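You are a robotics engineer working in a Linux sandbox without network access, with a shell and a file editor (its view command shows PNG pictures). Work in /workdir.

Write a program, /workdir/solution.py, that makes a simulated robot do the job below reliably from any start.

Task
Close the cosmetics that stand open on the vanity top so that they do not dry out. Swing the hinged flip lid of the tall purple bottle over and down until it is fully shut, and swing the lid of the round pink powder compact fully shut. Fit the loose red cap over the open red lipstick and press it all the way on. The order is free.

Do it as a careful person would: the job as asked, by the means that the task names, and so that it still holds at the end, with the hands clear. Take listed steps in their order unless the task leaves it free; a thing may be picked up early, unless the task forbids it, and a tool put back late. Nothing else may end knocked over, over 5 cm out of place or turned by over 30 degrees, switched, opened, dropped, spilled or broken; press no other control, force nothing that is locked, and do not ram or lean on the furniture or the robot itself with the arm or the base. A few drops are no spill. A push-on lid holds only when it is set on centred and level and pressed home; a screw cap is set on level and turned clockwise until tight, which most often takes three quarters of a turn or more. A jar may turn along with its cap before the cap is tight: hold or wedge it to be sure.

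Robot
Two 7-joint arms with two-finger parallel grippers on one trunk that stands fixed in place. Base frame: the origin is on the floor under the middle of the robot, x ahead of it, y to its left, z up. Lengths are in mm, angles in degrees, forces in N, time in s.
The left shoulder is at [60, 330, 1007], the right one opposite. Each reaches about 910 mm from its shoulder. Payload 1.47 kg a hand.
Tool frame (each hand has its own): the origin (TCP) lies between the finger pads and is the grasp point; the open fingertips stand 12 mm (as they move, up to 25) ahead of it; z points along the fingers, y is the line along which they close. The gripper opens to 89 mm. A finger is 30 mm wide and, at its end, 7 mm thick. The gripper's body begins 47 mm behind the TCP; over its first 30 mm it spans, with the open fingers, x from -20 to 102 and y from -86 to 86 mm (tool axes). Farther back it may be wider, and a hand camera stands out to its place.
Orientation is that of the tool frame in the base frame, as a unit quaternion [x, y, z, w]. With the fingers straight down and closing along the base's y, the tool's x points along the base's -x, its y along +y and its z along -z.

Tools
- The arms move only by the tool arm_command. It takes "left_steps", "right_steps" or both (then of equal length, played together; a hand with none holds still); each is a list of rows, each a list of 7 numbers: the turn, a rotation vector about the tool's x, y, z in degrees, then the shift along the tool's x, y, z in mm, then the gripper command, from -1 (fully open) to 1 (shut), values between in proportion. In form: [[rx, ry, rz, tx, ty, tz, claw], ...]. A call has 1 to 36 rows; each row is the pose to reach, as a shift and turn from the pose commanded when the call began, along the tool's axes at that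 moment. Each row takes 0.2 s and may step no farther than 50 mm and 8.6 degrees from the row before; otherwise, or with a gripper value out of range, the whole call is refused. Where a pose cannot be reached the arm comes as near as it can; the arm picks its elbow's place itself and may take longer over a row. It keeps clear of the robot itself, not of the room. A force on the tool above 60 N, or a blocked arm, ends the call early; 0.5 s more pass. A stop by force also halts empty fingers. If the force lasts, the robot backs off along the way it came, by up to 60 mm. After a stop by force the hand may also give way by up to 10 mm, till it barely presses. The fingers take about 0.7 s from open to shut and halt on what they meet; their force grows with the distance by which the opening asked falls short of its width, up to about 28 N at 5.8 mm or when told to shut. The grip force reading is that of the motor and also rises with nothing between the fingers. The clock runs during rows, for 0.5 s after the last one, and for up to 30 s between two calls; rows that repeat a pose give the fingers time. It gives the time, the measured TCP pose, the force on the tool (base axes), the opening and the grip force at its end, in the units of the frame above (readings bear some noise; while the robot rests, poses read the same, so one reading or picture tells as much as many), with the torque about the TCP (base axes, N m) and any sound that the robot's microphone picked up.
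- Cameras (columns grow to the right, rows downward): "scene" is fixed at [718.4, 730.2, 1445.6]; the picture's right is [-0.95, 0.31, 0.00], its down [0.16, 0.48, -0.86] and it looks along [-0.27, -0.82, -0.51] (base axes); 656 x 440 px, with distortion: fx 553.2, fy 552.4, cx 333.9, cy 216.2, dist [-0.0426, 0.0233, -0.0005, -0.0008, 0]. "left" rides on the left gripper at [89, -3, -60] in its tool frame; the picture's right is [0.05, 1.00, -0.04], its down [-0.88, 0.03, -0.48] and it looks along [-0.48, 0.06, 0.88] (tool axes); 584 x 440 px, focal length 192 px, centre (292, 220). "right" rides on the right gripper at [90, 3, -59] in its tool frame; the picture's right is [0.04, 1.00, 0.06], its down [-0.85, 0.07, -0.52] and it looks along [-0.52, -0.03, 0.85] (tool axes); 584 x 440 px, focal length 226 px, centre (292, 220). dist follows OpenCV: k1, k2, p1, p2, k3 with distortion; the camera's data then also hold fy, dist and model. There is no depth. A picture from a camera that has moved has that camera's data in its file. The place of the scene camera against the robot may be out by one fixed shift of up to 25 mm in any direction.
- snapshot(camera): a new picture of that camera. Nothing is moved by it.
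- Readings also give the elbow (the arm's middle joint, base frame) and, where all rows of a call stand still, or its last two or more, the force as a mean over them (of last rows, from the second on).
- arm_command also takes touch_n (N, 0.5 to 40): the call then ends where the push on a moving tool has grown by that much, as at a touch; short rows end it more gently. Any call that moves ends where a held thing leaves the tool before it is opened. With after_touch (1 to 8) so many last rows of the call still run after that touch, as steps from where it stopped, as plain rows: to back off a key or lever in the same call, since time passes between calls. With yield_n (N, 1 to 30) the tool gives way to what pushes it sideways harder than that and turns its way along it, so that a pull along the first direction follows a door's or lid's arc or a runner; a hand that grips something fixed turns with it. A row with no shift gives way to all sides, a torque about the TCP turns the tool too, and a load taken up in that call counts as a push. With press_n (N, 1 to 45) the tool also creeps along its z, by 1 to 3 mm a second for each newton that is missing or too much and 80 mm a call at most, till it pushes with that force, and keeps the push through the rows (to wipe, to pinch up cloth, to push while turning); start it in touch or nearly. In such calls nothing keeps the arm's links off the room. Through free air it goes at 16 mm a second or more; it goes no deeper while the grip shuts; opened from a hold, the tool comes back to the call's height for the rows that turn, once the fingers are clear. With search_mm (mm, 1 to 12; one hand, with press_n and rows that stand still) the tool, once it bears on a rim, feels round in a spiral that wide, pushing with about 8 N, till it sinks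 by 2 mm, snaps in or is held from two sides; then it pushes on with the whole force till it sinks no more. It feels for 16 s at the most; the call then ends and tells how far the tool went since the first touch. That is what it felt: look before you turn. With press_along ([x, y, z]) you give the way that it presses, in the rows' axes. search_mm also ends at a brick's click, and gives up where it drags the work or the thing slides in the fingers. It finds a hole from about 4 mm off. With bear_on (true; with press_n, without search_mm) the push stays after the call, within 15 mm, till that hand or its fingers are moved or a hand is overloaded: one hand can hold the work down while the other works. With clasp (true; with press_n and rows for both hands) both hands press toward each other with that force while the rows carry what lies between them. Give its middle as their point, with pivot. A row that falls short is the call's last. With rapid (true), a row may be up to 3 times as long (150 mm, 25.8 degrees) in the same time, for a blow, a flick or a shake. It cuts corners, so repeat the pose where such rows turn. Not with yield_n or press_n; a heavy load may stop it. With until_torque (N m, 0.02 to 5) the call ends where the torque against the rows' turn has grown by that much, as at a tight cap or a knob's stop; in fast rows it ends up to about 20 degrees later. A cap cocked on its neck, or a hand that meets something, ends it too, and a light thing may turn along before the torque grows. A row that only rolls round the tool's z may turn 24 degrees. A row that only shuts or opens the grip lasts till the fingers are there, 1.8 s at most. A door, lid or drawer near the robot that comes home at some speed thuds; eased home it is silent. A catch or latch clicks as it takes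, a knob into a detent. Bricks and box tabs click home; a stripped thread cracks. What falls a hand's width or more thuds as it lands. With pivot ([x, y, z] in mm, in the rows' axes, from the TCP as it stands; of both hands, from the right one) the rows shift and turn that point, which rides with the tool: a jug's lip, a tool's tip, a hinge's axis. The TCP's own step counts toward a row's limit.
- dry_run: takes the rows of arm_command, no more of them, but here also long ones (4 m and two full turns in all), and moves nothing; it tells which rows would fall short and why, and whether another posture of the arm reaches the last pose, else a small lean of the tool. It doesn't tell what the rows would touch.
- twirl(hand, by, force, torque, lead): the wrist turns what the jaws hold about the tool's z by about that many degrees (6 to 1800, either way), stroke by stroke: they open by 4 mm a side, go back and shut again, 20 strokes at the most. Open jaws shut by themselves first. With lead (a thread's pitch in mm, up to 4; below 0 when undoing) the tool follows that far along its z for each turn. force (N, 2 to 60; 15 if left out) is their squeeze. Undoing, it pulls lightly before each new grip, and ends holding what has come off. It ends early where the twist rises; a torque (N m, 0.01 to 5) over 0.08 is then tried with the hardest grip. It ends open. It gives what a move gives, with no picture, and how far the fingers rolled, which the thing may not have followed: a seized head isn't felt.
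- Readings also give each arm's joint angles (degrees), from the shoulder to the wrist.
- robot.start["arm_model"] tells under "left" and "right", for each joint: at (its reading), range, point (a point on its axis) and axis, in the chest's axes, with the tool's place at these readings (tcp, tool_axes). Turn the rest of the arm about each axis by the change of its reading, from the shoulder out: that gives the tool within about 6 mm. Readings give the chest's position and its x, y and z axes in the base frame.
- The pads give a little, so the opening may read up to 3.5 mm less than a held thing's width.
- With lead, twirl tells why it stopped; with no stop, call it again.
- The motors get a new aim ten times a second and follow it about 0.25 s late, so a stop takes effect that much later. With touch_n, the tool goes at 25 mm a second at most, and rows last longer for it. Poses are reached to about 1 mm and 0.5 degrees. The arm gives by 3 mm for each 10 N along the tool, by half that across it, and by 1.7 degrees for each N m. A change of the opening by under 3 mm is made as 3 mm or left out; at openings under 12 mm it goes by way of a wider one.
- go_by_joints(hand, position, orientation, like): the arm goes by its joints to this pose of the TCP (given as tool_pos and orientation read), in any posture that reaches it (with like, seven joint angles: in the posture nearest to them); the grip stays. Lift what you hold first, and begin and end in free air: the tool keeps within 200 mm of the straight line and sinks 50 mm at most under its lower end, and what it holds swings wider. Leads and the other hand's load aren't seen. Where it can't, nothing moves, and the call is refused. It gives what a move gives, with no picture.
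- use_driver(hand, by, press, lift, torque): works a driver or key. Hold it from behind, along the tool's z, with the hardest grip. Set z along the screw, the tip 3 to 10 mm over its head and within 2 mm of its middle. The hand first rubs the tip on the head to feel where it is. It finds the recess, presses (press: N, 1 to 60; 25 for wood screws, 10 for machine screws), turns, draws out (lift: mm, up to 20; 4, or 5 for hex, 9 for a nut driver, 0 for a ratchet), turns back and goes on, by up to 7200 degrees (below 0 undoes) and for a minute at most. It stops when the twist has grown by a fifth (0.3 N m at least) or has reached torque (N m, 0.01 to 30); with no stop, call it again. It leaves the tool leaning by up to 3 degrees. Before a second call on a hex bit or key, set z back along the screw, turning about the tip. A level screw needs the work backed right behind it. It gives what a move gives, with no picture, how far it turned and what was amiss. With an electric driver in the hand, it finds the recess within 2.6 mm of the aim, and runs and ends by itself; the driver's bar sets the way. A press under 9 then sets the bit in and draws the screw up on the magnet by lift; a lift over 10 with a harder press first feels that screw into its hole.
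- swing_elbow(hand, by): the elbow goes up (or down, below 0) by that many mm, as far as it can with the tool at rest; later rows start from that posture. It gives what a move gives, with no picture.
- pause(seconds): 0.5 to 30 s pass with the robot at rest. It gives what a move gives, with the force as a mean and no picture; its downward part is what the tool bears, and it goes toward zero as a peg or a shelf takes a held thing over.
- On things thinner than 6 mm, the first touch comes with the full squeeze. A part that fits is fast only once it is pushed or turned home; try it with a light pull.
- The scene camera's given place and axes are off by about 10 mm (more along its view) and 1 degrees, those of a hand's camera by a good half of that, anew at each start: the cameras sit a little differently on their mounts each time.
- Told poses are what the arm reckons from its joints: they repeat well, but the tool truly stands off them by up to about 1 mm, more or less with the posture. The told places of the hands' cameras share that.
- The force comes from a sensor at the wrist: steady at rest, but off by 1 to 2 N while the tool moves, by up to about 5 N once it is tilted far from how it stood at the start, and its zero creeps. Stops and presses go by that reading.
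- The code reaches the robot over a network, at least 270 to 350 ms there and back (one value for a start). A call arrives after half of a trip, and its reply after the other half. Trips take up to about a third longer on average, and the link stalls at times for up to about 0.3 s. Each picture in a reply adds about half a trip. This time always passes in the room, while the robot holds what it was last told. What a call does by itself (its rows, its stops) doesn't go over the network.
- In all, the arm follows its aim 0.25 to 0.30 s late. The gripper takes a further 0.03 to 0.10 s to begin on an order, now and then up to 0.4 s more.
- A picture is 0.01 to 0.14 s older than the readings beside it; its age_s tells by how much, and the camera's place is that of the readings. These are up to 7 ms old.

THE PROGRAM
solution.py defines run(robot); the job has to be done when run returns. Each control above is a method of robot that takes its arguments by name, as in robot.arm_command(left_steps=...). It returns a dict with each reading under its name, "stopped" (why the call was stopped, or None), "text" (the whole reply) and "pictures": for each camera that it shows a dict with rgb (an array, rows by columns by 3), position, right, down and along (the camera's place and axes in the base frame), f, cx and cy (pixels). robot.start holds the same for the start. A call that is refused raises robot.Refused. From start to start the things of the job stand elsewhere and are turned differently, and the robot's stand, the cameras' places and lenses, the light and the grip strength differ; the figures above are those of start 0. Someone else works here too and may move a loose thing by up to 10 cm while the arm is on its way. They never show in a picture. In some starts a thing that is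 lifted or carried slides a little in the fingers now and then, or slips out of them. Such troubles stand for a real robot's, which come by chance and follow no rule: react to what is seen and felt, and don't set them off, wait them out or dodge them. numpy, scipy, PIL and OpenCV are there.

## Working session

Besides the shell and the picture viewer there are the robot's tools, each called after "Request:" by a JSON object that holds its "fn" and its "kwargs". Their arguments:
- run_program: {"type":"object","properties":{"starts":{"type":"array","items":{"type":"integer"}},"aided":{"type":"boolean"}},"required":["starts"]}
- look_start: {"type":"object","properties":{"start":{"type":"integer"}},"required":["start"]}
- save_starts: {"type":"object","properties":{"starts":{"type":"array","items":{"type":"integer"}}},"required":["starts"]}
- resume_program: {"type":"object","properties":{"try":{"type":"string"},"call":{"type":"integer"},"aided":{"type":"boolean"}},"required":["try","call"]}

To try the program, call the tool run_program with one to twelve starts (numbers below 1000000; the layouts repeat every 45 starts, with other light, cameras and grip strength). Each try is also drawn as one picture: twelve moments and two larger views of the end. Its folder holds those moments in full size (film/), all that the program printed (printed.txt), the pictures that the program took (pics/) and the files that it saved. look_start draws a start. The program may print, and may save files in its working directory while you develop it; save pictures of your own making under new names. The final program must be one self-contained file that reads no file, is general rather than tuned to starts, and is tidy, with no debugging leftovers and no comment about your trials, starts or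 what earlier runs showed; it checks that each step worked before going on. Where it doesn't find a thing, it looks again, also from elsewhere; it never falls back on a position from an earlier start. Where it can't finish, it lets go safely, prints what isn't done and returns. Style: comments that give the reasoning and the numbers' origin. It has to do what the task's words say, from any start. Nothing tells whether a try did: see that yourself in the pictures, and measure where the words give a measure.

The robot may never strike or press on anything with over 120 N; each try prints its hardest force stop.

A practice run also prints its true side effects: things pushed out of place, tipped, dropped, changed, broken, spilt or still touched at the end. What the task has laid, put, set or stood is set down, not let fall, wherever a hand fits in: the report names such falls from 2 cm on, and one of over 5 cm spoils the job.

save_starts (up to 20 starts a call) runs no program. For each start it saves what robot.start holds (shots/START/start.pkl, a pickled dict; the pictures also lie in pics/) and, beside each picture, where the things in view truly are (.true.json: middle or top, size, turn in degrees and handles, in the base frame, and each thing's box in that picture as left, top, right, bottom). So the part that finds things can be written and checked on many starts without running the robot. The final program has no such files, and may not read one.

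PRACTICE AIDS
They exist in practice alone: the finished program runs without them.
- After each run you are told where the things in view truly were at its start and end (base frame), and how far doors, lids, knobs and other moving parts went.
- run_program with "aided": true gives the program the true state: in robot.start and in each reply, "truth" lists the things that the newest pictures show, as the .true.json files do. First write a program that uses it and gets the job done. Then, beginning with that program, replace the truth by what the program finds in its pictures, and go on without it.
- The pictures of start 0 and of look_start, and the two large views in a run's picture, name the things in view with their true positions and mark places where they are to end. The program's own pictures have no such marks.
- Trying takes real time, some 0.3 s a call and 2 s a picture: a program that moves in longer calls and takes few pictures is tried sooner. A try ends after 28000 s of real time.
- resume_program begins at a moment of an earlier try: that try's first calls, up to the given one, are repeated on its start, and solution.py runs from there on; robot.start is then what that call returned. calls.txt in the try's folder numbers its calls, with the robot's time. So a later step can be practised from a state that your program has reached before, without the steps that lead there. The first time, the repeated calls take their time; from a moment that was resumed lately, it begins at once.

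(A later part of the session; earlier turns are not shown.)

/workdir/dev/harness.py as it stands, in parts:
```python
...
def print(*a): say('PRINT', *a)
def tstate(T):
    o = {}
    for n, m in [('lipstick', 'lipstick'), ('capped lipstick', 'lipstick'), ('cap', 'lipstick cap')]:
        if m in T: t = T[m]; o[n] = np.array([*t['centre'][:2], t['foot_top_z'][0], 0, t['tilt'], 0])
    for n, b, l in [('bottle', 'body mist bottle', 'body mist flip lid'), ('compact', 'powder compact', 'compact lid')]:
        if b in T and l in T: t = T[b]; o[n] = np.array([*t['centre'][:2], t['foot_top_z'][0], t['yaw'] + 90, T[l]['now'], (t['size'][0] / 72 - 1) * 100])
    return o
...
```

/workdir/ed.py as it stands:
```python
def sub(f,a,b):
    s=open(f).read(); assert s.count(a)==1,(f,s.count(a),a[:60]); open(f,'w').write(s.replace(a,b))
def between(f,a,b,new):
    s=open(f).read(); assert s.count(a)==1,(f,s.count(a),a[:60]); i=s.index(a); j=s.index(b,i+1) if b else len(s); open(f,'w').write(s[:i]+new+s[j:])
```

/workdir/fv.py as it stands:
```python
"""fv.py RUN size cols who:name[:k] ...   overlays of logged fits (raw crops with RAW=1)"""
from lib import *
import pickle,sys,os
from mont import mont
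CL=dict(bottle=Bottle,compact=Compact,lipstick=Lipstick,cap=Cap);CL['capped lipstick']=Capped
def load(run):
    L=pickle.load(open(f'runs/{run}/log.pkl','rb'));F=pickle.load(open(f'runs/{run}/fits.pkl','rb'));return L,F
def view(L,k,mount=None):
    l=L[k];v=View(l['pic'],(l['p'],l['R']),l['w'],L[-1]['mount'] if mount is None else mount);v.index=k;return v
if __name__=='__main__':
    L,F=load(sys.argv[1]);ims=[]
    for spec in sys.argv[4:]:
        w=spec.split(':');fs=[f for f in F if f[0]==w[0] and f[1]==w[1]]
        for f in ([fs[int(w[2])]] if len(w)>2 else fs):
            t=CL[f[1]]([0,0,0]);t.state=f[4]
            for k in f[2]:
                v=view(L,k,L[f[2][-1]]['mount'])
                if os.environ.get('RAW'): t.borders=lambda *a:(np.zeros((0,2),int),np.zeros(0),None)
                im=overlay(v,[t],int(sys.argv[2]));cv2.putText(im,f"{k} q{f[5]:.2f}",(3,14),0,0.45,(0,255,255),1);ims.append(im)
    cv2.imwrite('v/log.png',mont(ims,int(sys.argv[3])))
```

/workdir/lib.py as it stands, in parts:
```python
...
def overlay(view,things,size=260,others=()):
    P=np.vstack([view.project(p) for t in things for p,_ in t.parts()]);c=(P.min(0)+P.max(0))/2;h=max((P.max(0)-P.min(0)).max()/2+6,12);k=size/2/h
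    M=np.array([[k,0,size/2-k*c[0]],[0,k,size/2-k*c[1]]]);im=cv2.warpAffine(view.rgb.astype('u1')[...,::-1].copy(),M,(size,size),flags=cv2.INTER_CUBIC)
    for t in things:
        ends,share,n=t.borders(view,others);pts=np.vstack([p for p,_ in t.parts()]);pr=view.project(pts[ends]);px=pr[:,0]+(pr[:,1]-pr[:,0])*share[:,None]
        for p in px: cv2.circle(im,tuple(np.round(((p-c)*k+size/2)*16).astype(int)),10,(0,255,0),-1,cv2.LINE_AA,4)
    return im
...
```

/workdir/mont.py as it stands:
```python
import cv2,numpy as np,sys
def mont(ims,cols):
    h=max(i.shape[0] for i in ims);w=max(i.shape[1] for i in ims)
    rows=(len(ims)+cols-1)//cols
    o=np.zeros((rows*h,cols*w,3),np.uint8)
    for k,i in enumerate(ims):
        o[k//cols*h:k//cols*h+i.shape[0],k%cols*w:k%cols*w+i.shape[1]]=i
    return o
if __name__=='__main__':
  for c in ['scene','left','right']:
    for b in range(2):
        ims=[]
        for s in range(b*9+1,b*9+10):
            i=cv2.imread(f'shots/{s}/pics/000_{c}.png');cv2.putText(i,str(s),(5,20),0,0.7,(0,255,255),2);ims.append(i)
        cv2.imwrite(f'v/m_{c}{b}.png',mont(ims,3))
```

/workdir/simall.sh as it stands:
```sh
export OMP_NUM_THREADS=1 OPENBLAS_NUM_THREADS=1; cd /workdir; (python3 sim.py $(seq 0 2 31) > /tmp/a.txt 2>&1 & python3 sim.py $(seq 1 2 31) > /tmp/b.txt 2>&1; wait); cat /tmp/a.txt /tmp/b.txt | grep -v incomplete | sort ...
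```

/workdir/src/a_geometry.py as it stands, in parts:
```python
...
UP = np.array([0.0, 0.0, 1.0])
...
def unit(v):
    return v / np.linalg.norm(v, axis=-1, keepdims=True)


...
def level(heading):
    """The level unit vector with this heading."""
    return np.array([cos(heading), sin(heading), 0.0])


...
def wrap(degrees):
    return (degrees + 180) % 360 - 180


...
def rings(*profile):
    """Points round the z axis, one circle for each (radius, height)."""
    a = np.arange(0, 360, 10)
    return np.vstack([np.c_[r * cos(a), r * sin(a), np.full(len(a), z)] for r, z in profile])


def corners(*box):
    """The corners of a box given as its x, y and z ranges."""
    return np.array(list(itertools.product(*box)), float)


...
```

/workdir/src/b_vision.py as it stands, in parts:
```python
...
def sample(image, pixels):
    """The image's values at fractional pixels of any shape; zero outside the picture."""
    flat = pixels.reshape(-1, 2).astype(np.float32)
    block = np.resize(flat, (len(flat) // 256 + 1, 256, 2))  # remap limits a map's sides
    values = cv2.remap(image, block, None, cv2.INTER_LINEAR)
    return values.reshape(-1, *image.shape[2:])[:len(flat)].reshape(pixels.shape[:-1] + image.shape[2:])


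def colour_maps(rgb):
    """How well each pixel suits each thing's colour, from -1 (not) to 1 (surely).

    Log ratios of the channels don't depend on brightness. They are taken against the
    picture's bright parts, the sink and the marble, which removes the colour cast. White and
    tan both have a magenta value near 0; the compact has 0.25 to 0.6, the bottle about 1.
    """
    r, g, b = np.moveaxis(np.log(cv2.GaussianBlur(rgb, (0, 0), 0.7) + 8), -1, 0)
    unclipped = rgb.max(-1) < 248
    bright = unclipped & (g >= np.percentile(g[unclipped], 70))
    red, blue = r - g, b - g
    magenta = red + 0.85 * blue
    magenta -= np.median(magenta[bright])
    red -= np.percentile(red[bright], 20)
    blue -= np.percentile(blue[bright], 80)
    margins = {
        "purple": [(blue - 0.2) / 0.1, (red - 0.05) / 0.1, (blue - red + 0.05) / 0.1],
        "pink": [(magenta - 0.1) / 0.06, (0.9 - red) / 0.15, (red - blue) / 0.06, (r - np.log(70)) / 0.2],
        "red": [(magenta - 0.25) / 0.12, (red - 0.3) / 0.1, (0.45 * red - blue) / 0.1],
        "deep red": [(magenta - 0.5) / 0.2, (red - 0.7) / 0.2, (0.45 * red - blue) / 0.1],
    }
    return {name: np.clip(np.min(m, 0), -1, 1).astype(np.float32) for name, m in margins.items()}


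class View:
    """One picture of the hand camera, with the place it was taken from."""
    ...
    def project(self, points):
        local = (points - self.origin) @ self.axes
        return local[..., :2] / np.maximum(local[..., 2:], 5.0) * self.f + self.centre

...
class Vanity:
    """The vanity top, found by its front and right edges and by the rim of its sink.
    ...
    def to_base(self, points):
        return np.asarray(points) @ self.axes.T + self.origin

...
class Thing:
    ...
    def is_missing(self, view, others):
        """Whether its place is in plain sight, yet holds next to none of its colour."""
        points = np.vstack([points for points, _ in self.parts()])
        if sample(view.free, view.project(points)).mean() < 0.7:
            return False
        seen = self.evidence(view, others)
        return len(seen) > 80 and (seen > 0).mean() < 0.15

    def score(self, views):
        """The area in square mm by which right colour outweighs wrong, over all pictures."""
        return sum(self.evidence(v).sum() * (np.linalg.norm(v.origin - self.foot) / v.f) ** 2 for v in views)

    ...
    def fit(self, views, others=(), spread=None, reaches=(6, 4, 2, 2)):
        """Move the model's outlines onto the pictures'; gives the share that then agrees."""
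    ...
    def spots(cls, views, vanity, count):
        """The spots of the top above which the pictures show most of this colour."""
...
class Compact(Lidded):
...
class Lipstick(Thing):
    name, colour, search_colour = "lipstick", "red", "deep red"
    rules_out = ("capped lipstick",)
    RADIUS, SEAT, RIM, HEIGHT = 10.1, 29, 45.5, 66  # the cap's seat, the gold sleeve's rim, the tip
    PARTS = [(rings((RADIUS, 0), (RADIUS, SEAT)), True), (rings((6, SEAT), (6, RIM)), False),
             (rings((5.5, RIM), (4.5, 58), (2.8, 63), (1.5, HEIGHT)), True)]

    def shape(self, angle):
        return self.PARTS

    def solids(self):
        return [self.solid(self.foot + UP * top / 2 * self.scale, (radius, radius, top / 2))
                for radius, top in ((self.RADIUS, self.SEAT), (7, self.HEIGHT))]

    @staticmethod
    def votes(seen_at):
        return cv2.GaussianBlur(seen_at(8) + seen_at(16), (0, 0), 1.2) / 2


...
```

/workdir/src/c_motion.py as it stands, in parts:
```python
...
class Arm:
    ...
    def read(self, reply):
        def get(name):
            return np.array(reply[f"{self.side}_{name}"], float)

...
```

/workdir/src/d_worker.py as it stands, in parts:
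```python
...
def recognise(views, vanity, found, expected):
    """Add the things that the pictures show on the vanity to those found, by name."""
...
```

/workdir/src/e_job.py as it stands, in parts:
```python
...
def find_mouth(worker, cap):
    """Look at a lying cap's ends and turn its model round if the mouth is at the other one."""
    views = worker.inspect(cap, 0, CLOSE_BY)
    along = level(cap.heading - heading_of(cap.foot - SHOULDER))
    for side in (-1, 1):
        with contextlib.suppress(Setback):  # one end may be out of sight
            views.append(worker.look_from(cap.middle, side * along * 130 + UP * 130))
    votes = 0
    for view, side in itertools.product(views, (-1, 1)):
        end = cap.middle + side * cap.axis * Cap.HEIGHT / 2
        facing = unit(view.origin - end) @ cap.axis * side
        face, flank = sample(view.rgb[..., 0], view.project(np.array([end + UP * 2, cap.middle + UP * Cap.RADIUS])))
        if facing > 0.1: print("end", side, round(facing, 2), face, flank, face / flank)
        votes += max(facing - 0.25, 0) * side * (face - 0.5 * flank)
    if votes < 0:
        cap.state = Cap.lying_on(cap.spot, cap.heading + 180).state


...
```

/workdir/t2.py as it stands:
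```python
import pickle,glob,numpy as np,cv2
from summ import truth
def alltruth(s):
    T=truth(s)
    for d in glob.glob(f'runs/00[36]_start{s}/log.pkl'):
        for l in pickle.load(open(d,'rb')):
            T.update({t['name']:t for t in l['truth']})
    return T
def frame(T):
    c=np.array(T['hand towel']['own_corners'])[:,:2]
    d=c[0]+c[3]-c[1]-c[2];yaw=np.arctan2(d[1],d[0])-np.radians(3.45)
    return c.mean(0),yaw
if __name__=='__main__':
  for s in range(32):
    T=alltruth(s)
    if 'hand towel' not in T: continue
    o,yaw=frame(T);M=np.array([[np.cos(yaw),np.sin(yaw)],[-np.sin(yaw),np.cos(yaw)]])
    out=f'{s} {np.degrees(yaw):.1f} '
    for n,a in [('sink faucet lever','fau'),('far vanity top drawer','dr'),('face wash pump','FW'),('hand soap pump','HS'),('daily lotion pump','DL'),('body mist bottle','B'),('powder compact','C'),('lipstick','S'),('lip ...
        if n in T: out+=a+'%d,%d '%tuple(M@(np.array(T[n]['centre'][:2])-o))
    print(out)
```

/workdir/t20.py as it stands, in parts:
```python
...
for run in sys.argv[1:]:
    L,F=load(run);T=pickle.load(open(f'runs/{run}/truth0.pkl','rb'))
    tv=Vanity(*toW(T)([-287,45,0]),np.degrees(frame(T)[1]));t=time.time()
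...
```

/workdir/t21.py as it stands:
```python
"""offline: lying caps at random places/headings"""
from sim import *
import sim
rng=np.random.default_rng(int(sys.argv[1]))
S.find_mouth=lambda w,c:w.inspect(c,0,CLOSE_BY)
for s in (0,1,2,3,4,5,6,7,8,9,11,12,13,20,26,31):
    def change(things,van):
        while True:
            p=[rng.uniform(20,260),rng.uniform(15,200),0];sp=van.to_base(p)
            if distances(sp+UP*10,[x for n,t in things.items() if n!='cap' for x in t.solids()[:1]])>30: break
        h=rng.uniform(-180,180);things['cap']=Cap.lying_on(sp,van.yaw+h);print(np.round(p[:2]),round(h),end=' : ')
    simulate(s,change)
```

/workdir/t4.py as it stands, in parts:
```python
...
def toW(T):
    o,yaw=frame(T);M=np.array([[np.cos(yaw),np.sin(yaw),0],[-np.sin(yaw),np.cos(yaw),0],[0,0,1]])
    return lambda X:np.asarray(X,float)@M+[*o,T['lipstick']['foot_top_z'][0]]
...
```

Request:
{"fn": "run_program", "kwargs": {"starts": [3,13,20], "aided": true}}

```text
start 3: the program ran to its end; ended at 126 s after 95 calls; force stops 0; side effects: lipstick/cap tipped; lipstick/cap on the floor; picture: runs/016_start3/film.png
truly, at the start (base frame, mm): body mist flip lid middle [850.0, 148.0, 999.0], turned to 130.0 degrees (shut 0.0, open 150.0); compact lid middle [623.0, 239.0, 857.0], turned to 108.1 degrees (shut 0.0, open 120.0); lipstick middle [769.0, 30.0, 843.0], turned -172.0 degrees; lipstick cap middle [574.0, -18.0, 832.0], turned -165.0 degrees
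truly, at the end (base frame, mm): body mist flip lid middle [850.0, 148.0, 999.0], turned to 130.0 degrees (shut 0.0, open 150.0); compact lid middle [623.0, 239.0, 857.0], turned to 108.1 degrees (shut 0.0, open 120.0); lipstick middle [769.0, 30.0, 843.0], turned -172.0 degrees; face wash pump middle [885.0, 185.0, 969.0], slid to -0.0 (shut 0.0, open 14.0); powder compact middle [593.0, 193.0, 816.0], turned -33.0 degrees; body mist bottle middle [827.0, 128.0, 899.0], turned -49.0 degrees; sink faucet lever middle [871.0, 426.0, 931.0], turned to -0.0 degrees (shut 0.0, open 30.0); face wash pump bottle middle [888.0, 178.0, 874.0], turned -157.0 degrees; hand soap pump middle [1000.0, 204.0, 1026.0], slid to -0.0 (shut 0.0, open 14.0); hand towel middle [809.0, -109.0, 953.0], its own corners [[923.0, -80.0, 797.0], [678.0, -107.0, 821.0], [703.0, -136.0, 800.0], [945.0, -112.0, 833.0]], 11% lying open
truly, parts that move: body mist flip lid turns from 0 (shut) to 150 (open) degrees: 130 at the start, 130 to 130 on the way, 130 at the end; compact lid turns from 0 (shut) to 120 (open) degrees: 108.1 at the start, 108.1 to 108.1 on the way, 108.1 at the end; face wash pump slides from 0 (shut) to 14 (open) mm: -0 at the start, -0 to -0 on the way, -0 at the end; daily lotion pump slides from 0 (shut) to 14 (open) mm: -0 at the start, -0 to -0 on the way, -0 at the end; far vanity top drawer slides from 0 (shut) to 379 (open) mm: 0 at the start, 0 to 0 on the way, 0 at the end; sink faucet lever turns from 0 (shut) to 30 (open) degrees: -0 at the start, -0 to -0 on the way, -0 at the end; hand soap pump slides from 0 (shut) to 14 (open) mm: -0 at the start, -0 to -0 on the way, -0 at the end; sink drain rod slides from 0 (shut) to 16 (open) mm: -0 at the start, -0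 to -0 on the way, -0 at the end
{'bottle': array([827. , 128.7, 810.7,  41.2, 129.4,  -0.3]), 'compact': array([592.4, 193.1, 811. ,  57. , 109.4,   5.9]), 'lipstick': array([769.1,  29.7, 810.5,   5.5,   0. ,  -0. ])}
CRASH Traceback (most recent call last):
  File "solution.py", line 1634, in run
    try: _run(Spy(robot))
         ~~~~^^^^^^^^^^^^
  File "solution.py", line 1651, in _run
    close_lipstick(w)
    ~~~~~~~~~~~~~~^^^
  File "solution.py", line 1503, in close_lipstick
    if worker.thing(Cap).lying:
       ~~~~~~~~~~~~^^^^^
  File "solution.py", line 1112, in thing
    raise Setback(f"the {kind.name} was not found")
<run_path>.Setback: the cap was not found

start 13: the program ran to its end; ended at 266 s after 184 calls; force stops 0; side effects: none; picture: runs/016_start13/film.png
truly, at the start (base frame, mm): body mist flip lid middle [824.0, 48.0, 1015.0], turned to 135.2 degrees (shut 0.0, open 150.0); compact lid middle [644.0, 180.0, 876.0], turned to 93.3 degrees (shut 0.0, open 120.0); lipstick middle [709.0, 52.0, 860.0], turned -129.0 degrees
truly, at the end (base frame, mm): body mist flip lid middle [824.0, 48.0, 1015.0], turned to 135.2 degrees (shut 0.0, open 150.0); compact lid middle [644.0, 180.0, 876.0], turned to 93.3 degrees (shut 0.0, open 120.0); lipstick middle [710.0, 52.0, 860.0], turned -129.0 degrees; lipstick cap middle [710.0, 52.0, 878.0], turned -175.0 degrees; body mist bottle middle [802.0, 26.0, 916.0], turned -44.0 degrees; face wash pump middle [849.0, 70.0, 986.0], slid to -0.0 (shut 0.0, open 14.0); face wash pump bottle middle [856.0, 73.0, 891.0], turned -67.0 degrees; powder compact middle [617.0, 147.0, 833.0], turned -39.0 degrees; daily lotion pump bottle middle [915.0, -38.0, 913.0], turned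 -134.0 degrees; daily lotion pump middle [909.0, -33.0, 1030.0], slid to -0.0 (shut 0.0, open 14.0); hand towel middle [773.0, -186.0, 970.0], its own corners [[890.0, -173.0, 814.0], [644.0, -165.0, 838.0], [664.0, -198.0, 817.0], [908.0, -208.0, 850.0]], 11% lying open; hand soap pump bottle middle [960.0, 105.0, 920.0], turned -110.0 degrees; far vanity top drawer middle [724.0, -18.0, 696.0], slid to 0.0 (shut 0.0, open 379.0); hand soap pump middle [952.0, 108.0, 1043.0], slid to -0.0 (shut 0.0, open 14.0); sink stopper middle [769.0, 349.0, 722.0], slid to 0.0 (shut 0.0, open 16.0)
truly, parts that move: body mist flip lid turns from 0 (shut) to 150 (open) degrees: 135.2 at the start, 135.2 to 135.2 on the way, 135.2 at the end; compact lid turns from 0 (shut) to 120 (open) degrees: 93.3 at the start, 93.3 to 93.3 on the way, 93.3 at the end; face wash pump slides from 0 (shut) to 14 (open) mm: -0 at the start, -0 to -0 on the way, -0 at the end; daily lotion pump slides from 0 (shut) to 14 (open) mm: -0 at the start, -0 to -0 on the way, -0 at the end; hand soap pump slides from 0 (shut) to 14 (open) mm: -0 at the start, -0 to -0 on the way, -0 at the end; far vanity top drawer slides from 0 (shut) to 379 (open) mm: 0 at the start, 0 to 0 on the way, 0 at the end; sink faucet lever turns from 0 (shut) to 30 (open) degrees: -0 at the start, -0 to -0 on the way, -0 at the end; sink drain rod slides from 0 (shut) to 16 (open) mm: -0 at the start, -0 to -0 on the way, -0 at the end
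{'bottle': array([802. ,  25.8, 829.6,  45.3, 135.8,  -0.5]), 'compact': array([617.8, 146.4, 829.4,  51.2,  93.1,   1.9]), 'cap': array([701.8, -83.2, 838.6, 154.8,  90. ,  -0. ]), 'lipstick': array([709.7,  51.9, 829.6,   2.7,  -0. ,  -0.1])}
end 1 0.25 94.67578 194.20117 0.48751396
end -1 0.27 58.78125 157.81836 0.3724614
end 1 0.39 69.6875 207.25195 0.33624533
end -1 0.47 42.9375 200.3125 0.21435258
end -1 0.63 25.526367 206.875 0.123390295
end 1 0.65 61.09375 184.3125 0.33146828
slide 0.198212319491347
seat [ 0.1  0.2 29.6] False
home [-0.2  0.5 28.2] True [ 1.7 -0.8 10.9]

start 20: the program ran to its end; ended at 261 s after 184 calls; force stops 0; side effects: lipstick/cap tipped; picture: runs/016_start20/film.png
truly, at the start (base frame, mm): body mist flip lid middle [813.0, 171.0, 1018.0], turned to 130.0 degrees (shut 0.0, open 150.0); compact lid middle [543.0, 252.0, 879.0], turned to 93.1 degrees (shut 0.0, open 120.0); lipstick middle [599.0, 4.0, 862.0], turned 150.0 degrees; lipstick cap middle [584.0, 113.0, 851.0], turned 177.0 degrees
truly, at the end (base frame, mm): body mist flip lid middle [813.0, 171.0, 1018.0], turned to 130.0 degrees (shut 0.0, open 150.0); compact lid middle [543.0, 252.0, 879.0], turned to 93.1 degrees (shut 0.0, open 120.0); lipstick middle [599.0, 4.0, 862.0], turned 150.0 degrees; lipstick cap middle [588.0, 170.0, 846.0], turned 0.0 degrees; powder compact middle [565.0, 212.0, 835.0], turned 29.0 degrees; body mist bottle middle [840.0, 156.0, 918.0], turned 60.0 degrees; far vanity top drawer middle [736.0, 115.0, 697.0], slid to 0.0 (shut 0.0, open 379.0); hand towel middle [815.0, -42.0, 972.0], its own corners [[928.0, -7.0, 816.0], [684.0, -45.0, 840.0], [711.0, -73.0, 819.0], [951.0, -38.0, 852.0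]], 11% lying open; face wash pump middle [904.0, 237.0, 987.0], slid to -0.0 (shut 0.0, open 14.0); face wash pump bottle middle [911.0, 233.0, 893.0], turned -121.0 degrees; daily lotion pump bottle middle [973.0, 131.0, 915.0], turned -66.0 degrees; daily lotion pump middle [965.0, 128.0, 1031.0], slid to -0.0 (shut 0.0, open 14.0); hand soap pump bottle middle [956.0, 324.0, 922.0], turned -65.0 degrees; hand soap pump middle [948.0, 320.0, 1044.0], slid to -0.0 (shut 0.0, open 14.0); sink faucet lever middle [852.0, 497.0, 950.0], turned to -0.0 degrees (shut 0.0, open 30.0)
truly, parts that move: body mist flip lid turns from 0 (shut) to 150 (open) degrees: 130 at the start, 130 to 130 on the way, 130 at the end; compact lid turns from 0 (shut) to 120 (open) degrees: 93.1 at the start, 93.1 to 93.1 on the way, 93.1 at the end; face wash pump slides from 0 (shut) to 14 (open) mm: -0 at the start, -0 to -0 on the way, -0 at the end; hand soap pump slides from 0 (shut) to 14 (open) mm: -0 at the start, -0 to -0 on the way, -0 at the end; daily lotion pump slides from 0 (shut) to 14 (open) mm: -0 at the start, -0 to -0 on the way, -0 at the end; far vanity top drawer slides from 0 (shut) to 379 (open) mm: 0 at the start, 0 to 0 on the way, 0 at the end; sink faucet lever turns from 0 (shut) to 30 (open) degrees: -0 at the start, -0 to -0 on the way, -0 at the end; sink drain rod slides from 0 (shut) to 16 (open) mm: -0 at the start, -0 to -0 on the way, -0 at the end
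{'bottle': array([839.8, 154.9, 832.3, 150.1, 130. ,  -1. ]), 'cap': array([722.4,  87.8, 840.5, 160.7,  90.1,  -0. ]), 'lipstick': array([600.5,   3.9, 832.6,  -6.1,   0. ,   0. ])}
end 1 0.23 129.63379 255.0 0.5083678
end -1 0.47 96.81055 252.3125 0.38369304
end 1 0.38 88.15625 254.3711 0.3465655
end 1 0.13 210.51562 254.21875 0.8280885
end -1 0.11 177.98828 250.96289 0.70922154
end 1 0.42 82.680664 245.97363 0.33613628
CRASH Traceback (most recent call last):
  File "solution.py", line 1634, in run
    try: _run(Spy(robot))
         ~~~~^^^^^^^^^^^^
  File "solution.py", line 1651, in _run
    close_lipstick(w)
    ~~~~~~~~~~~~~~^^^
  File "solution.py", line 1506, in close_lipstick
    raise Setback("the cap could not be stood up")
<run_path>.Setback: the cap could not be stood up
```

```bash
cd /workdir && grep -E "fit|chose|plans" runs/016_start20/trace.txt | sed -E 's/  +/ /g; s/mount.*//' | grep -v -E "recognise (cap|lip|bot)" | cut -c1-170; cat > t19.py <<'E'
from fv import *
ims=[]
for run in ('016_start13','016_start20'):
    L,F=load(run)
    for k in range(len(L)):
        T=L[k]['truth'].get('lipstick cap')
        if T and T['tilt']>80:
            v=view(L,k);d=v.origin-T['centre']
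            if np.linalg.norm(d)<300 and abs(unit(d)@level(T['yaw']+90))>0.42:
                c=v.project(np.array(T['centre'])).astype(int)
                ims.append(cv2.resize(np.ascontiguousarray(v.rgb[c[1]-36:c[1]+36,c[0]-36:c[0]+36,::-1].astype('u1')),(190,190),interpolation=cv2.INTER_CUBIC))
ims=ims[:7]+[np.zeros((190,190,3),'u1')]*(7-len(ims))
for m in (0,1):
  for k in (3,4,5,11,12,13,14):
    v=view(L,k);c=v.project(np.array(L[-1]['truth']['powder compact']['centre'])+UP*20).astype(int);w=np.s_[max(c[1]-50,0):c[1]+50,c[0]-50:c[0]+50]
    im=v.rgb[w][...,::-1] if m==0 else np.dstack([(v.colours['pink'][w]+1)*127]*3)
    ims.append(cv2.resize(np.ascontiguousarray(im.astype('u1')),(190,190),interpolation=cv2.INTER_CUBIC))
cv2.imwrite('v/a.png',mont(ims,7));print([(round(f[5],2)) for f in F if f[1]=='compact'])
E
python3 t19.py | sed 's/np.float64//g'
```

```text
 fit inspect cap [12, 13] q1.00 [584.8 113.1 829.5 -0.6 -0.1 -0. ] d [ 0.2 0.7 -1.7] err [ 0.8 0.1 0.5 -0.6 -0.1 -0. ]
 plans take_cap [2.2 2.2 2.2] 164 
 plans take_cap [5.5 5.6 5.6] 311 
 chose take_cap 0 5.5 h0 t20 [ 74 16 -51 120 7 32 21] cpu 0.2
 fit confirm cap [14] q1.00 [585.3 112.8 829.5 -0.6 -0.1 -0. ] d [ 0.5 -0.3 -0. ] err [ 1.3 -0.2 0.5 -0.6 -0.1 -0. ]
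 fit take_cap cap [12, 13, 14] q1.00 [584.9 112.9 829.1 -0.6 -0.1 -0. ] d [ 0.1 -0.2 -0.4] err [ 0.9 -0.1 0.1 -0.6 -0.1 -0. ]
 plans _run [1. 1. 1.] 19 
 chose _run 0 1.0 h-19 t20 [ 56 18 -40 108 18 39 -12] cpu 0.0
 fit inspect cap [26, 27] q0.97 [722.2 87.6 840. 160.6 90.8 -0. ] d [-0.2 -0.3 -0.6] err [ 21.2 -7.4 16. 160.6 2.8 -0. ]
 chose look_from 0 3.7 h-20 t5 [ 8 56 32 43 -26 81 9] cpu 0.0
 plans right_cap [18.6 18.6 18.6] 15 
 chose right_cap 0 18.6 h-19 t10 [ -1 45 34 72 -28 61 14] cpu 0.0
 fit confirm cap [30] q1.00 [722.8 87.4 840. 160.6 90.8 -0. ] d [ 0.6 -0.2 -0. ] err [ 21.8 -7.6 16. 160.6 2.8 -0. ]
 plans put_down [2.8 2.8 2.9] 436 
 plans put_down [6.7 6.8 6.8] 361 
 chose put_down 0 6.7 h-59 t10 [-10 46 45 75 -28 63 -25] cpu 0.1
 fit inspect cap [32, 33] q1.00 [695.5 78.5 839.3 120.9 90.5 0.1] d [ 1. 0.5 -0.4] err [ 12.5 -18.5 15.3 120.9 2.5 0.1]
 chose look_from 0 6.4 h-80 t5 [ -9 36 50 62 -24 88 -47] cpu 0.0
 plans right_cap [19.1 19.1 19.1] 26 
 chose right_cap 0 19.1 h-59 t10 [ -3 42 32 75 -17 60 -31] cpu 0.0
 fit confirm cap [36] q1.00 [672.8 114.3 839.1 300.9 90. -0. ] d [-0.6 -1.1 -0. ] err [-10.2 17.3 15.1 -59.1 2. -0. ]
 plans put_down [2.4 2.4 2.6] 436 
 plans put_down [6.3 6.3 6.5] 370 
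 chose put_down 0 6.3 h-58 t10 [-22 19 40 111 -7 47 -39] cpu 0.1
[(0.23), (0.12), (0.32), (0.18), (0.1), (0.29), (0.37), (0.13), (0.41), (0.23), (0.09), (0.31), (0.26), (0.04), (0.25), (0.34), (0.03), (0.39)]
```

View /workdir/v/a.png

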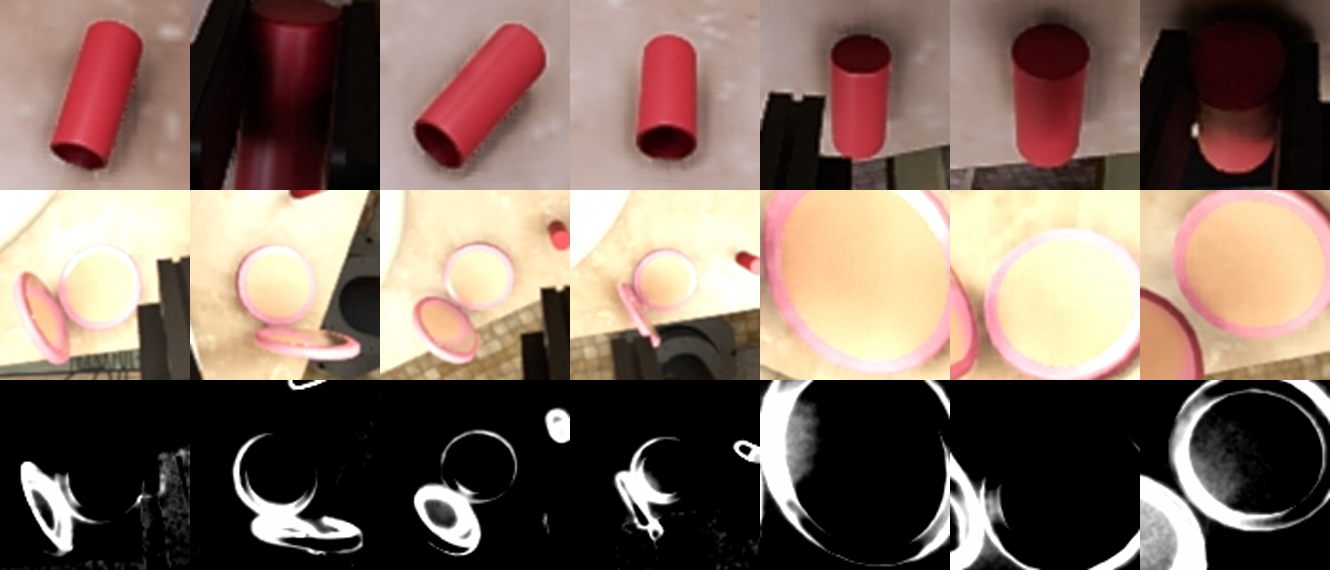

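```bash
cd /workdir
cat > t24.py <<'E'
from fv import *
from t2 import frame,alltruth
from t4 import toW
o=[]
for s in range(32):
    st=pickle.load(open(f'shots/{s}/start.pkl','rb'));T=alltruth(s)
    if 'hand towel' not in T: o.append(f"{s}:p99={np.percentile(st['pictures']['left']['rgb'],99):.0f}");continue
    van=Vanity(*toW(T)([-287,45,0]),np.degrees(frame(T)[1]))
    v=View(st['pictures']['left'],(np.array(st['left_tool_pos']),Rotation.from_quat(st['left_orientation']).as_matrix()),89,np.zeros(6))
    p=v.project(van.to_base(corners(range(10,250,8),range(10,230,8),[0])));ok=sample(v.free,p)>.99
    o.append(f"{s}:{np.percentile(sample(v.rgb,p)[ok],70,axis=0).astype(int).tolist() if ok.any() else '-'}")
print(*o)
L,F=load('016_start20');ts=tstate(L[-1]['truth']);c=Compact([0,0,0]);c.state=ts['compact']
for k in (3,4,12):
    v=view(L,k);rgb=v.rgb
    r,g,b=np.moveaxis(np.log(cv2.GaussianBlur(rgb,(0,0),0.7)+8),-1,0);un=rgb.max(-1)<248;br=un&(g>=np.percentile(g[un],70))
    print(k,'clipped %.2f'%(1-un.mean()),'off',np.round(100*np.array([np.median((r-g+.85*(b-g))[br]),np.percentile((r-g)[br],20),np.median((r-g)[br]),np.percentile((b-g)[br],80)])))
    for n,rad,z in (('rim',32,10),('powder',20,10),('marble',48,0)):
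        print('  ',n,sample(rgb,v.project(c.foot+rings((rad*c.scale,z))[::6])).astype(int).tolist())
E
python3 t24.py
```

```text
0:[169, 162, 135] 1:[190, 173, 135] 2:[219, 174, 139] 3:p99=197 4:[168, 142, 115] 5:[191, 159, 129] 6:[181, 159, 124] 7:p99=238 8:p99=255 9:[161, 154, 134] 10:p99=241 11:[204, 177, 159] 12:[206, 168, 135] 13:[201, 177, 170] 14:p99=248 15:p99=252 16:p99=229 17:[227, 206, 182] 18:p99=228 19:p99=222 20:[254, 228, 183] 21:p99=219 22:p99=240 23:[196, 172, 138] 24:p99=220 25:p99=213 26:[193, 167, 128] 27:p99=231 28:[196, 169, 128] 29:p99=226 30:p99=228 31:[169, 157, 128]
3 clipped 0.34 off [ -8.  10.  14. -20.]
   rim [[255, 255, 250], [254, 253, 247], [246, 168, 176], [254, 222, 220], [254, 253, 252], [255, 255, 250]]
   powder [[254, 255, 212], [253, 239, 189], [255, 228, 178], [254, 254, 205], [254, 254, 218], [254, 254, 218]]
   marble [[255, 254, 249], [255, 254, 237], [255, 198, 153], [255, 252, 211], [51, 45, 38], [254, 254, 218]]
4 clipped 0.30 off [ -5.   7.  15. -16.]
   rim [[254, 228, 225], [253, 188, 197], [235, 152, 161], [254, 213, 208], [255, 243, 233], [255, 254, 250]]
   powder [[254, 245, 197], [254, 220, 170], [253, 209, 163], [255, 239, 192], [254, 254, 210], [255, 255, 209]]
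   marble [[255, 239, 200], [242, 210, 166], [245, 171, 145], [254, 227, 184], [255, 247, 210], [253, 242, 206]]
12 clipped 0.37 off [ -7.   7.   9. -16.]
   rim [[254, 254, 254], [255, 196, 204], [226, 136, 149], [254, 231, 234], [254, 225, 230], [254, 185, 194]]
   powder [[254, 236, 181], [255, 211, 157], [254, 198, 149], [254, 241, 188], [255, 244, 189], [255, 226, 170]]
   marble [[254, 254, 241], [254, 241, 200], [243, 152, 145], [255, 253, 206], [255, 249, 206], [255, 248, 207]]
```

```bash
cd /workdir && cat > bench.py <<'E'
"""bench.py [variants] : recognise+inspect on logged pictures with changed exposure; prints only the bad cases"""
import os;os.environ['OMP_NUM_THREADS']=os.environ['OPENBLAS_NUM_THREADS']='1'
from fv import *
import multiprocessing as mp
cv2.setNumThreads(1)
from t2 import frame
from t4 import toW
RUNS=open('bench_runs.txt').read().split()
VAR=dict(raw=None,hot=(245,[1,1,1]),hotter=(275,[1,1,1]),dim=(105,[1,1,1]),warm=(0,[1.07,1,.9]),cool=(0,[.92,1,1.08]),hotcool=(240,[.92,1,1.08]))
def case(a):
    run,var=a;L,F=load(run);T=pickle.load(open(f'runs/{run}/truth0.pkl','rb'));van=Vanity(*toW(T)([-287,45,0]),np.degrees(frame(T)[1]))
    gain=1
    if VAR[var]:
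        v=view(L,3);p=v.project(van.to_base(corners(range(10,250,8),range(10,230,8),[0])));g=np.percentile(sample(v.rgb,p)[sample(v.free,p)>.99][:,1],70)
        gain=(VAR[var][0]/g if VAR[var][0] else 1)*np.array(VAR[var][1])
    def views(ks):
        o=[]
        for k in ks:
            l=L[k];pic=dict(l['pic']);pic['rgb']=np.clip(pic['rgb']*gain,0,255).astype('u1');o.append(View(pic,(l['p'],l['R']),l['w'],L[ks[-1]]['mount']))
        return o
    def err(t,k):
        e=t.state-tstate(L[k]['truth'])[t.name.replace('capped ','')];e[3]=wrap(e[3]) if isinstance(t,Lidded) and t.angle>30 else 0;return e
    bad=[];qs=[];sv=sorted({tuple(f[2]) for f in F if f[0]=='recognise'});exp={}
    full=any(f[0]=='inspect' and f[1]=='bottle' for f in F)
    for tag,ks in [('first',sv[0])]+[('last',sv[-1])]*full:
        found={};recognise(views(ks),van,found,exp.values())
        want={'bottle','compact'}|({'lipstick','cap'} if tag=='first' else {'capped lipstick'})
        if set(found)!=want: bad.append(f"{tag} MISSING {want-set(found)} EXTRA {set(found)-want or ''}")
        for n in want&set(found):
            e=err(found[n],ks[-1])
            if (abs(e)>[5,5,5,8,7,7]).any(): bad.append(f"{tag} {n} err {e}")
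        if tag=='first':
            exp=found
            for n,t in found.items():
                fs=[f for f in F if f[0]=='inspect' and f[1]==n]
                if fs and n in want:
                    oth=[]
                    for m,s in tstate(L[fs[0][2][-1]]['truth']).items():
                        if m!=n: o=CL[m]([0,0,0]);o.state=s;oth.append(o)
                    vs=views(fs[0][2]);q=t.fit(vs,oth,reaches=(10,6,3,2,2));e=err(t,fs[0][2][-1]);qs.append((n,q,*(t.state-fs[0][4])[:3],e[5]))
                    if q<0.55 or (abs(t.state-fs[0][4])[:3]>(1 if isinstance(t,Lidded) else .5)).any() or (abs(e[3:])>5).any(): bad.append(f"inspect {n} q{q:.2f} d{(t.state-fs[0][4])[:3]} err {e[3:]}")
                    for v in vs:
                        for x in oth+[t]:
                            if x.is_missing(v,[y for y in oth+[t] if y is not x]): bad.append(f"false missing {x.name}")
    return run,var,bad,qs
if __name__=='__main__':
    vs=sys.argv[1:] or list(VAR);R=mp.Pool(2).map(case,[(r,v) for v in vs for r in RUNS],1);n=0
    for run,var,bad,qs in R:
        if bad and n<25: print(run[4:],var,'; '.join(bad)[:200]);n+=1
    for v in vs: print(v,sum(bool(r[2]) for r in R if r[1]==v),'bad',*[f"{n} q{np.mean(Q[:,0]):.2f}/{np.min(Q[:,0]):.2f} sz{Q[:,4].mean():.1f}" for n in CL for Q in [np.array([q[1:] for r in R if r[1]==v for q in r[3] if q[0]==n])] if len(Q)])
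E
echo 013_start{3,7,11} 014_start{26,0,2,12,9,5} 016_start{13,20} > bench_runs.txt
python3 - <<'E'
from ed import *
V='src/b_vision.py';J='src/e_job.py'
sub(V,"""(0.9 - red) / 0.15, (red - blue) / 0.06,""","""(0.9 - red) / 0.15, (red - blue + 0.08) / 0.06,""")
sub(V,"""    return {name: np.clip(np.min(m, 0), -1, 1).astype(np.float32) for name, m in margins.items()}
""","""    maps = {name: np.min(m, 0) for name, m in margins.items()}
    # Where red is overexposed, pink differs from tan only in having as much blue as green.
    # If green is overexposed too it may as well be white, so it counts for little.
    washed = [(r - np.log(250)) / 0.03, (b - g + 0.1) / 0.05, np.maximum((np.log(260) - g) / 0.06, 0.3)]
    maps["pink"] = np.maximum(maps["pink"], np.min(washed + margins["pink"][1:2], 0))
    return {name: np.clip(m, -1, 1).astype(np.float32) for name, m in maps.items()}
""")
between(J,"        face, flank = ","    if votes < 0","""        # Light falls on the mouth's lower lip but not far inside; the closed end is even.
        lip, centre = np.log(sample(view.rgb[..., 0], view.project(end + np.outer([-7, 2], UP))) + 8)
        if facing > 0.3: print("end", side, round(facing, 2), np.exp(lip - centre))
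        votes += max(facing - 0.3, 0) * side * (np.log(1.4) - (lip - centre))
""")
E
time python3 bench.py raw hot dim
```

```text
start0 raw first MISSING {'lipstick'} EXTRA 
start2 raw first compact err [  0.9   1.7   0.9 -26.7 -11.5  -2.9]; inspect compact q0.56 d[ 0.2 -0.2 -0.3] err [-23.3  -7.8  -2. ]
start12 raw first compact err [ -0.3  -0.2   0.4 -24.1 -11.1  -3.2]
start5 raw first MISSING {'lipstick'} EXTRA 
start7 hot first MISSING {'compact'} EXTRA 
start11 hot first MISSING {'compact'} EXTRA 
start0 hot first MISSING {'lipstick'} EXTRA 
start2 hot first compact err [  0.7   1.7   0.8 -28.  -13.   -2.1]; inspect compact q0.53 d[ 0.1 -0.1 -0.2] err [-23.4  -8.   -1.8]
start5 hot first MISSING {'lipstick'} EXTRA 
start13 hot first MISSING {'compact'} EXTRA 
start20 hot first MISSING {'compact'} EXTRA 
start11 dim first MISSING {'cap'} EXTRA 
start0 dim first MISSING {'lipstick'} EXTRA 
start2 dim first compact err [  0.9   1.8   1.  -29.7  -8.2  -2.9]
start5 dim first MISSING {'lipstick'} EXTRA 
start20 dim first MISSING {'compact'} EXTRA 
raw 4 bad bottle q0.82/0.73 sz-0.2 compact q0.81/0.56 sz-1.3 lipstick q0.88/0.75 sz0.1 cap q1.00/1.00 sz0.1
hot 7 bad bottle q0.83/0.73 sz-0.3 compact q0.77/0.53 sz-1.5 lipstick q0.88/0.75 sz0.2 cap q1.00/0.98 sz0.1
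dim 5 bad bottle q0.82/0.73 sz-0.3 compact q0.85/0.75 sz-1.2 lipstick q0.87/0.76 sz0.1 cap q1.00/1.00 sz0.1
real	0m58.603s
user	1m54.492s
sys	0m0.787s
```

```bash
cd /workdir && cat > t25.py <<'E'
from bench import *
ims=[]
for spec in sys.argv[1:]:
    run,var,name=spec.split(':');run=[r for r in RUNS if r.endswith('start'+run)][0]
    L,F=load(run);T=pickle.load(open(f'runs/{run}/truth0.pkl','rb'));van=Vanity(*toW(T)([-287,45,0]),np.degrees(frame(T)[1]));gain=1
    if VAR[var]:
        v=view(L,3);p=v.project(van.to_base(corners(range(10,250,8),range(10,230,8),[0])));g=np.percentile(sample(v.rgb,p)[sample(v.free,p)>.99][:,1],70)
        gain=(VAR[var][0]/g if VAR[var][0] else 1)*np.array(VAR[var][1])
    sv=sorted({tuple(f[2]) for f in F if f[0]=='recognise'});ks=sv[-1] if name[-1]=='!' else sv[0];name=name.strip('!').replace('_',' ');vs=[]
    for k in ks:
        l=L[k];pic=dict(l['pic']);pic['rgb']=np.clip(pic['rgb']*gain,0,255).astype('u1');vs.append(View(pic,(l['p'],l['R']),l['w'],L[ks[-1]]['mount']))
    t=CL[name]([0,0,0]);t.state=tstate(L[ks[-1]]['truth'])[name];u=copy.deepcopy(t);q=u.fit(vs)
    K=type(t) if isinstance(t,Lidded) else Lipstick
    print(spec,'q%.2f'%q,'score %.0f'%u.score(vs),u.state-t.state,'spots',[(s-t.foot)[:2].round().tolist() for s in K.spots(vs,van,4)])
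    for v in vs: ims.append(overlay(v,[u],170))
    for v in vs: v.rgb=np.dstack([(v.colours[t.colour]+1)*127]*2+[(v.colours[t.search_colour]+1)*127]);ims.append(overlay(v,[u],170))
cv2.imwrite('v/a.png',mont(ims,6))
E
python3 t25.py 0:raw:lipstick 5:raw:lipstick 11:dim:cap 7:hot:compact 13:hot:compact 20:hot:compact
```

```text
0:raw:lipstick q0.76 score 94 [-0.5 -0.4  0.2  1.6 -0.  -0. ] spots [[-120.0, -130.0]]
5:raw:lipstick q0.71 score -90 [-0.9  0.4 -0.3  2.1  0.  -0. ] spots [[51.0, -48.0]]
11:dim:cap q0.88 score 641 [ 0.4  0.2  1.3 -1.8 -0.   0. ] spots [[15.0, -119.0]]
7:hot:compact q0.69 score 6579 [ 0.5  0.8  0.3 -0.2  1.1 -1.5] spots [[-0.0, 2.0], [27.0, 57.0], [44.0, 43.0], [-22.0, 61.0]]
13:hot:compact q0.38 score 7444 [-2.1 -2.7 -1.2 -1.3  0.6  2.3] spots [[-0.0, -3.0], [103.0, -101.0], [-25.0, -218.0], [2.0, -228.0]]
20:hot:compact q0.80 score 7452 [ 0.6 -0.8  0.7  0.7  1.5 -2. ] spots [[285.0, -60.0], [-38.0, 51.0], [3.0, -1.0], [-60.0, 25.0]]
```

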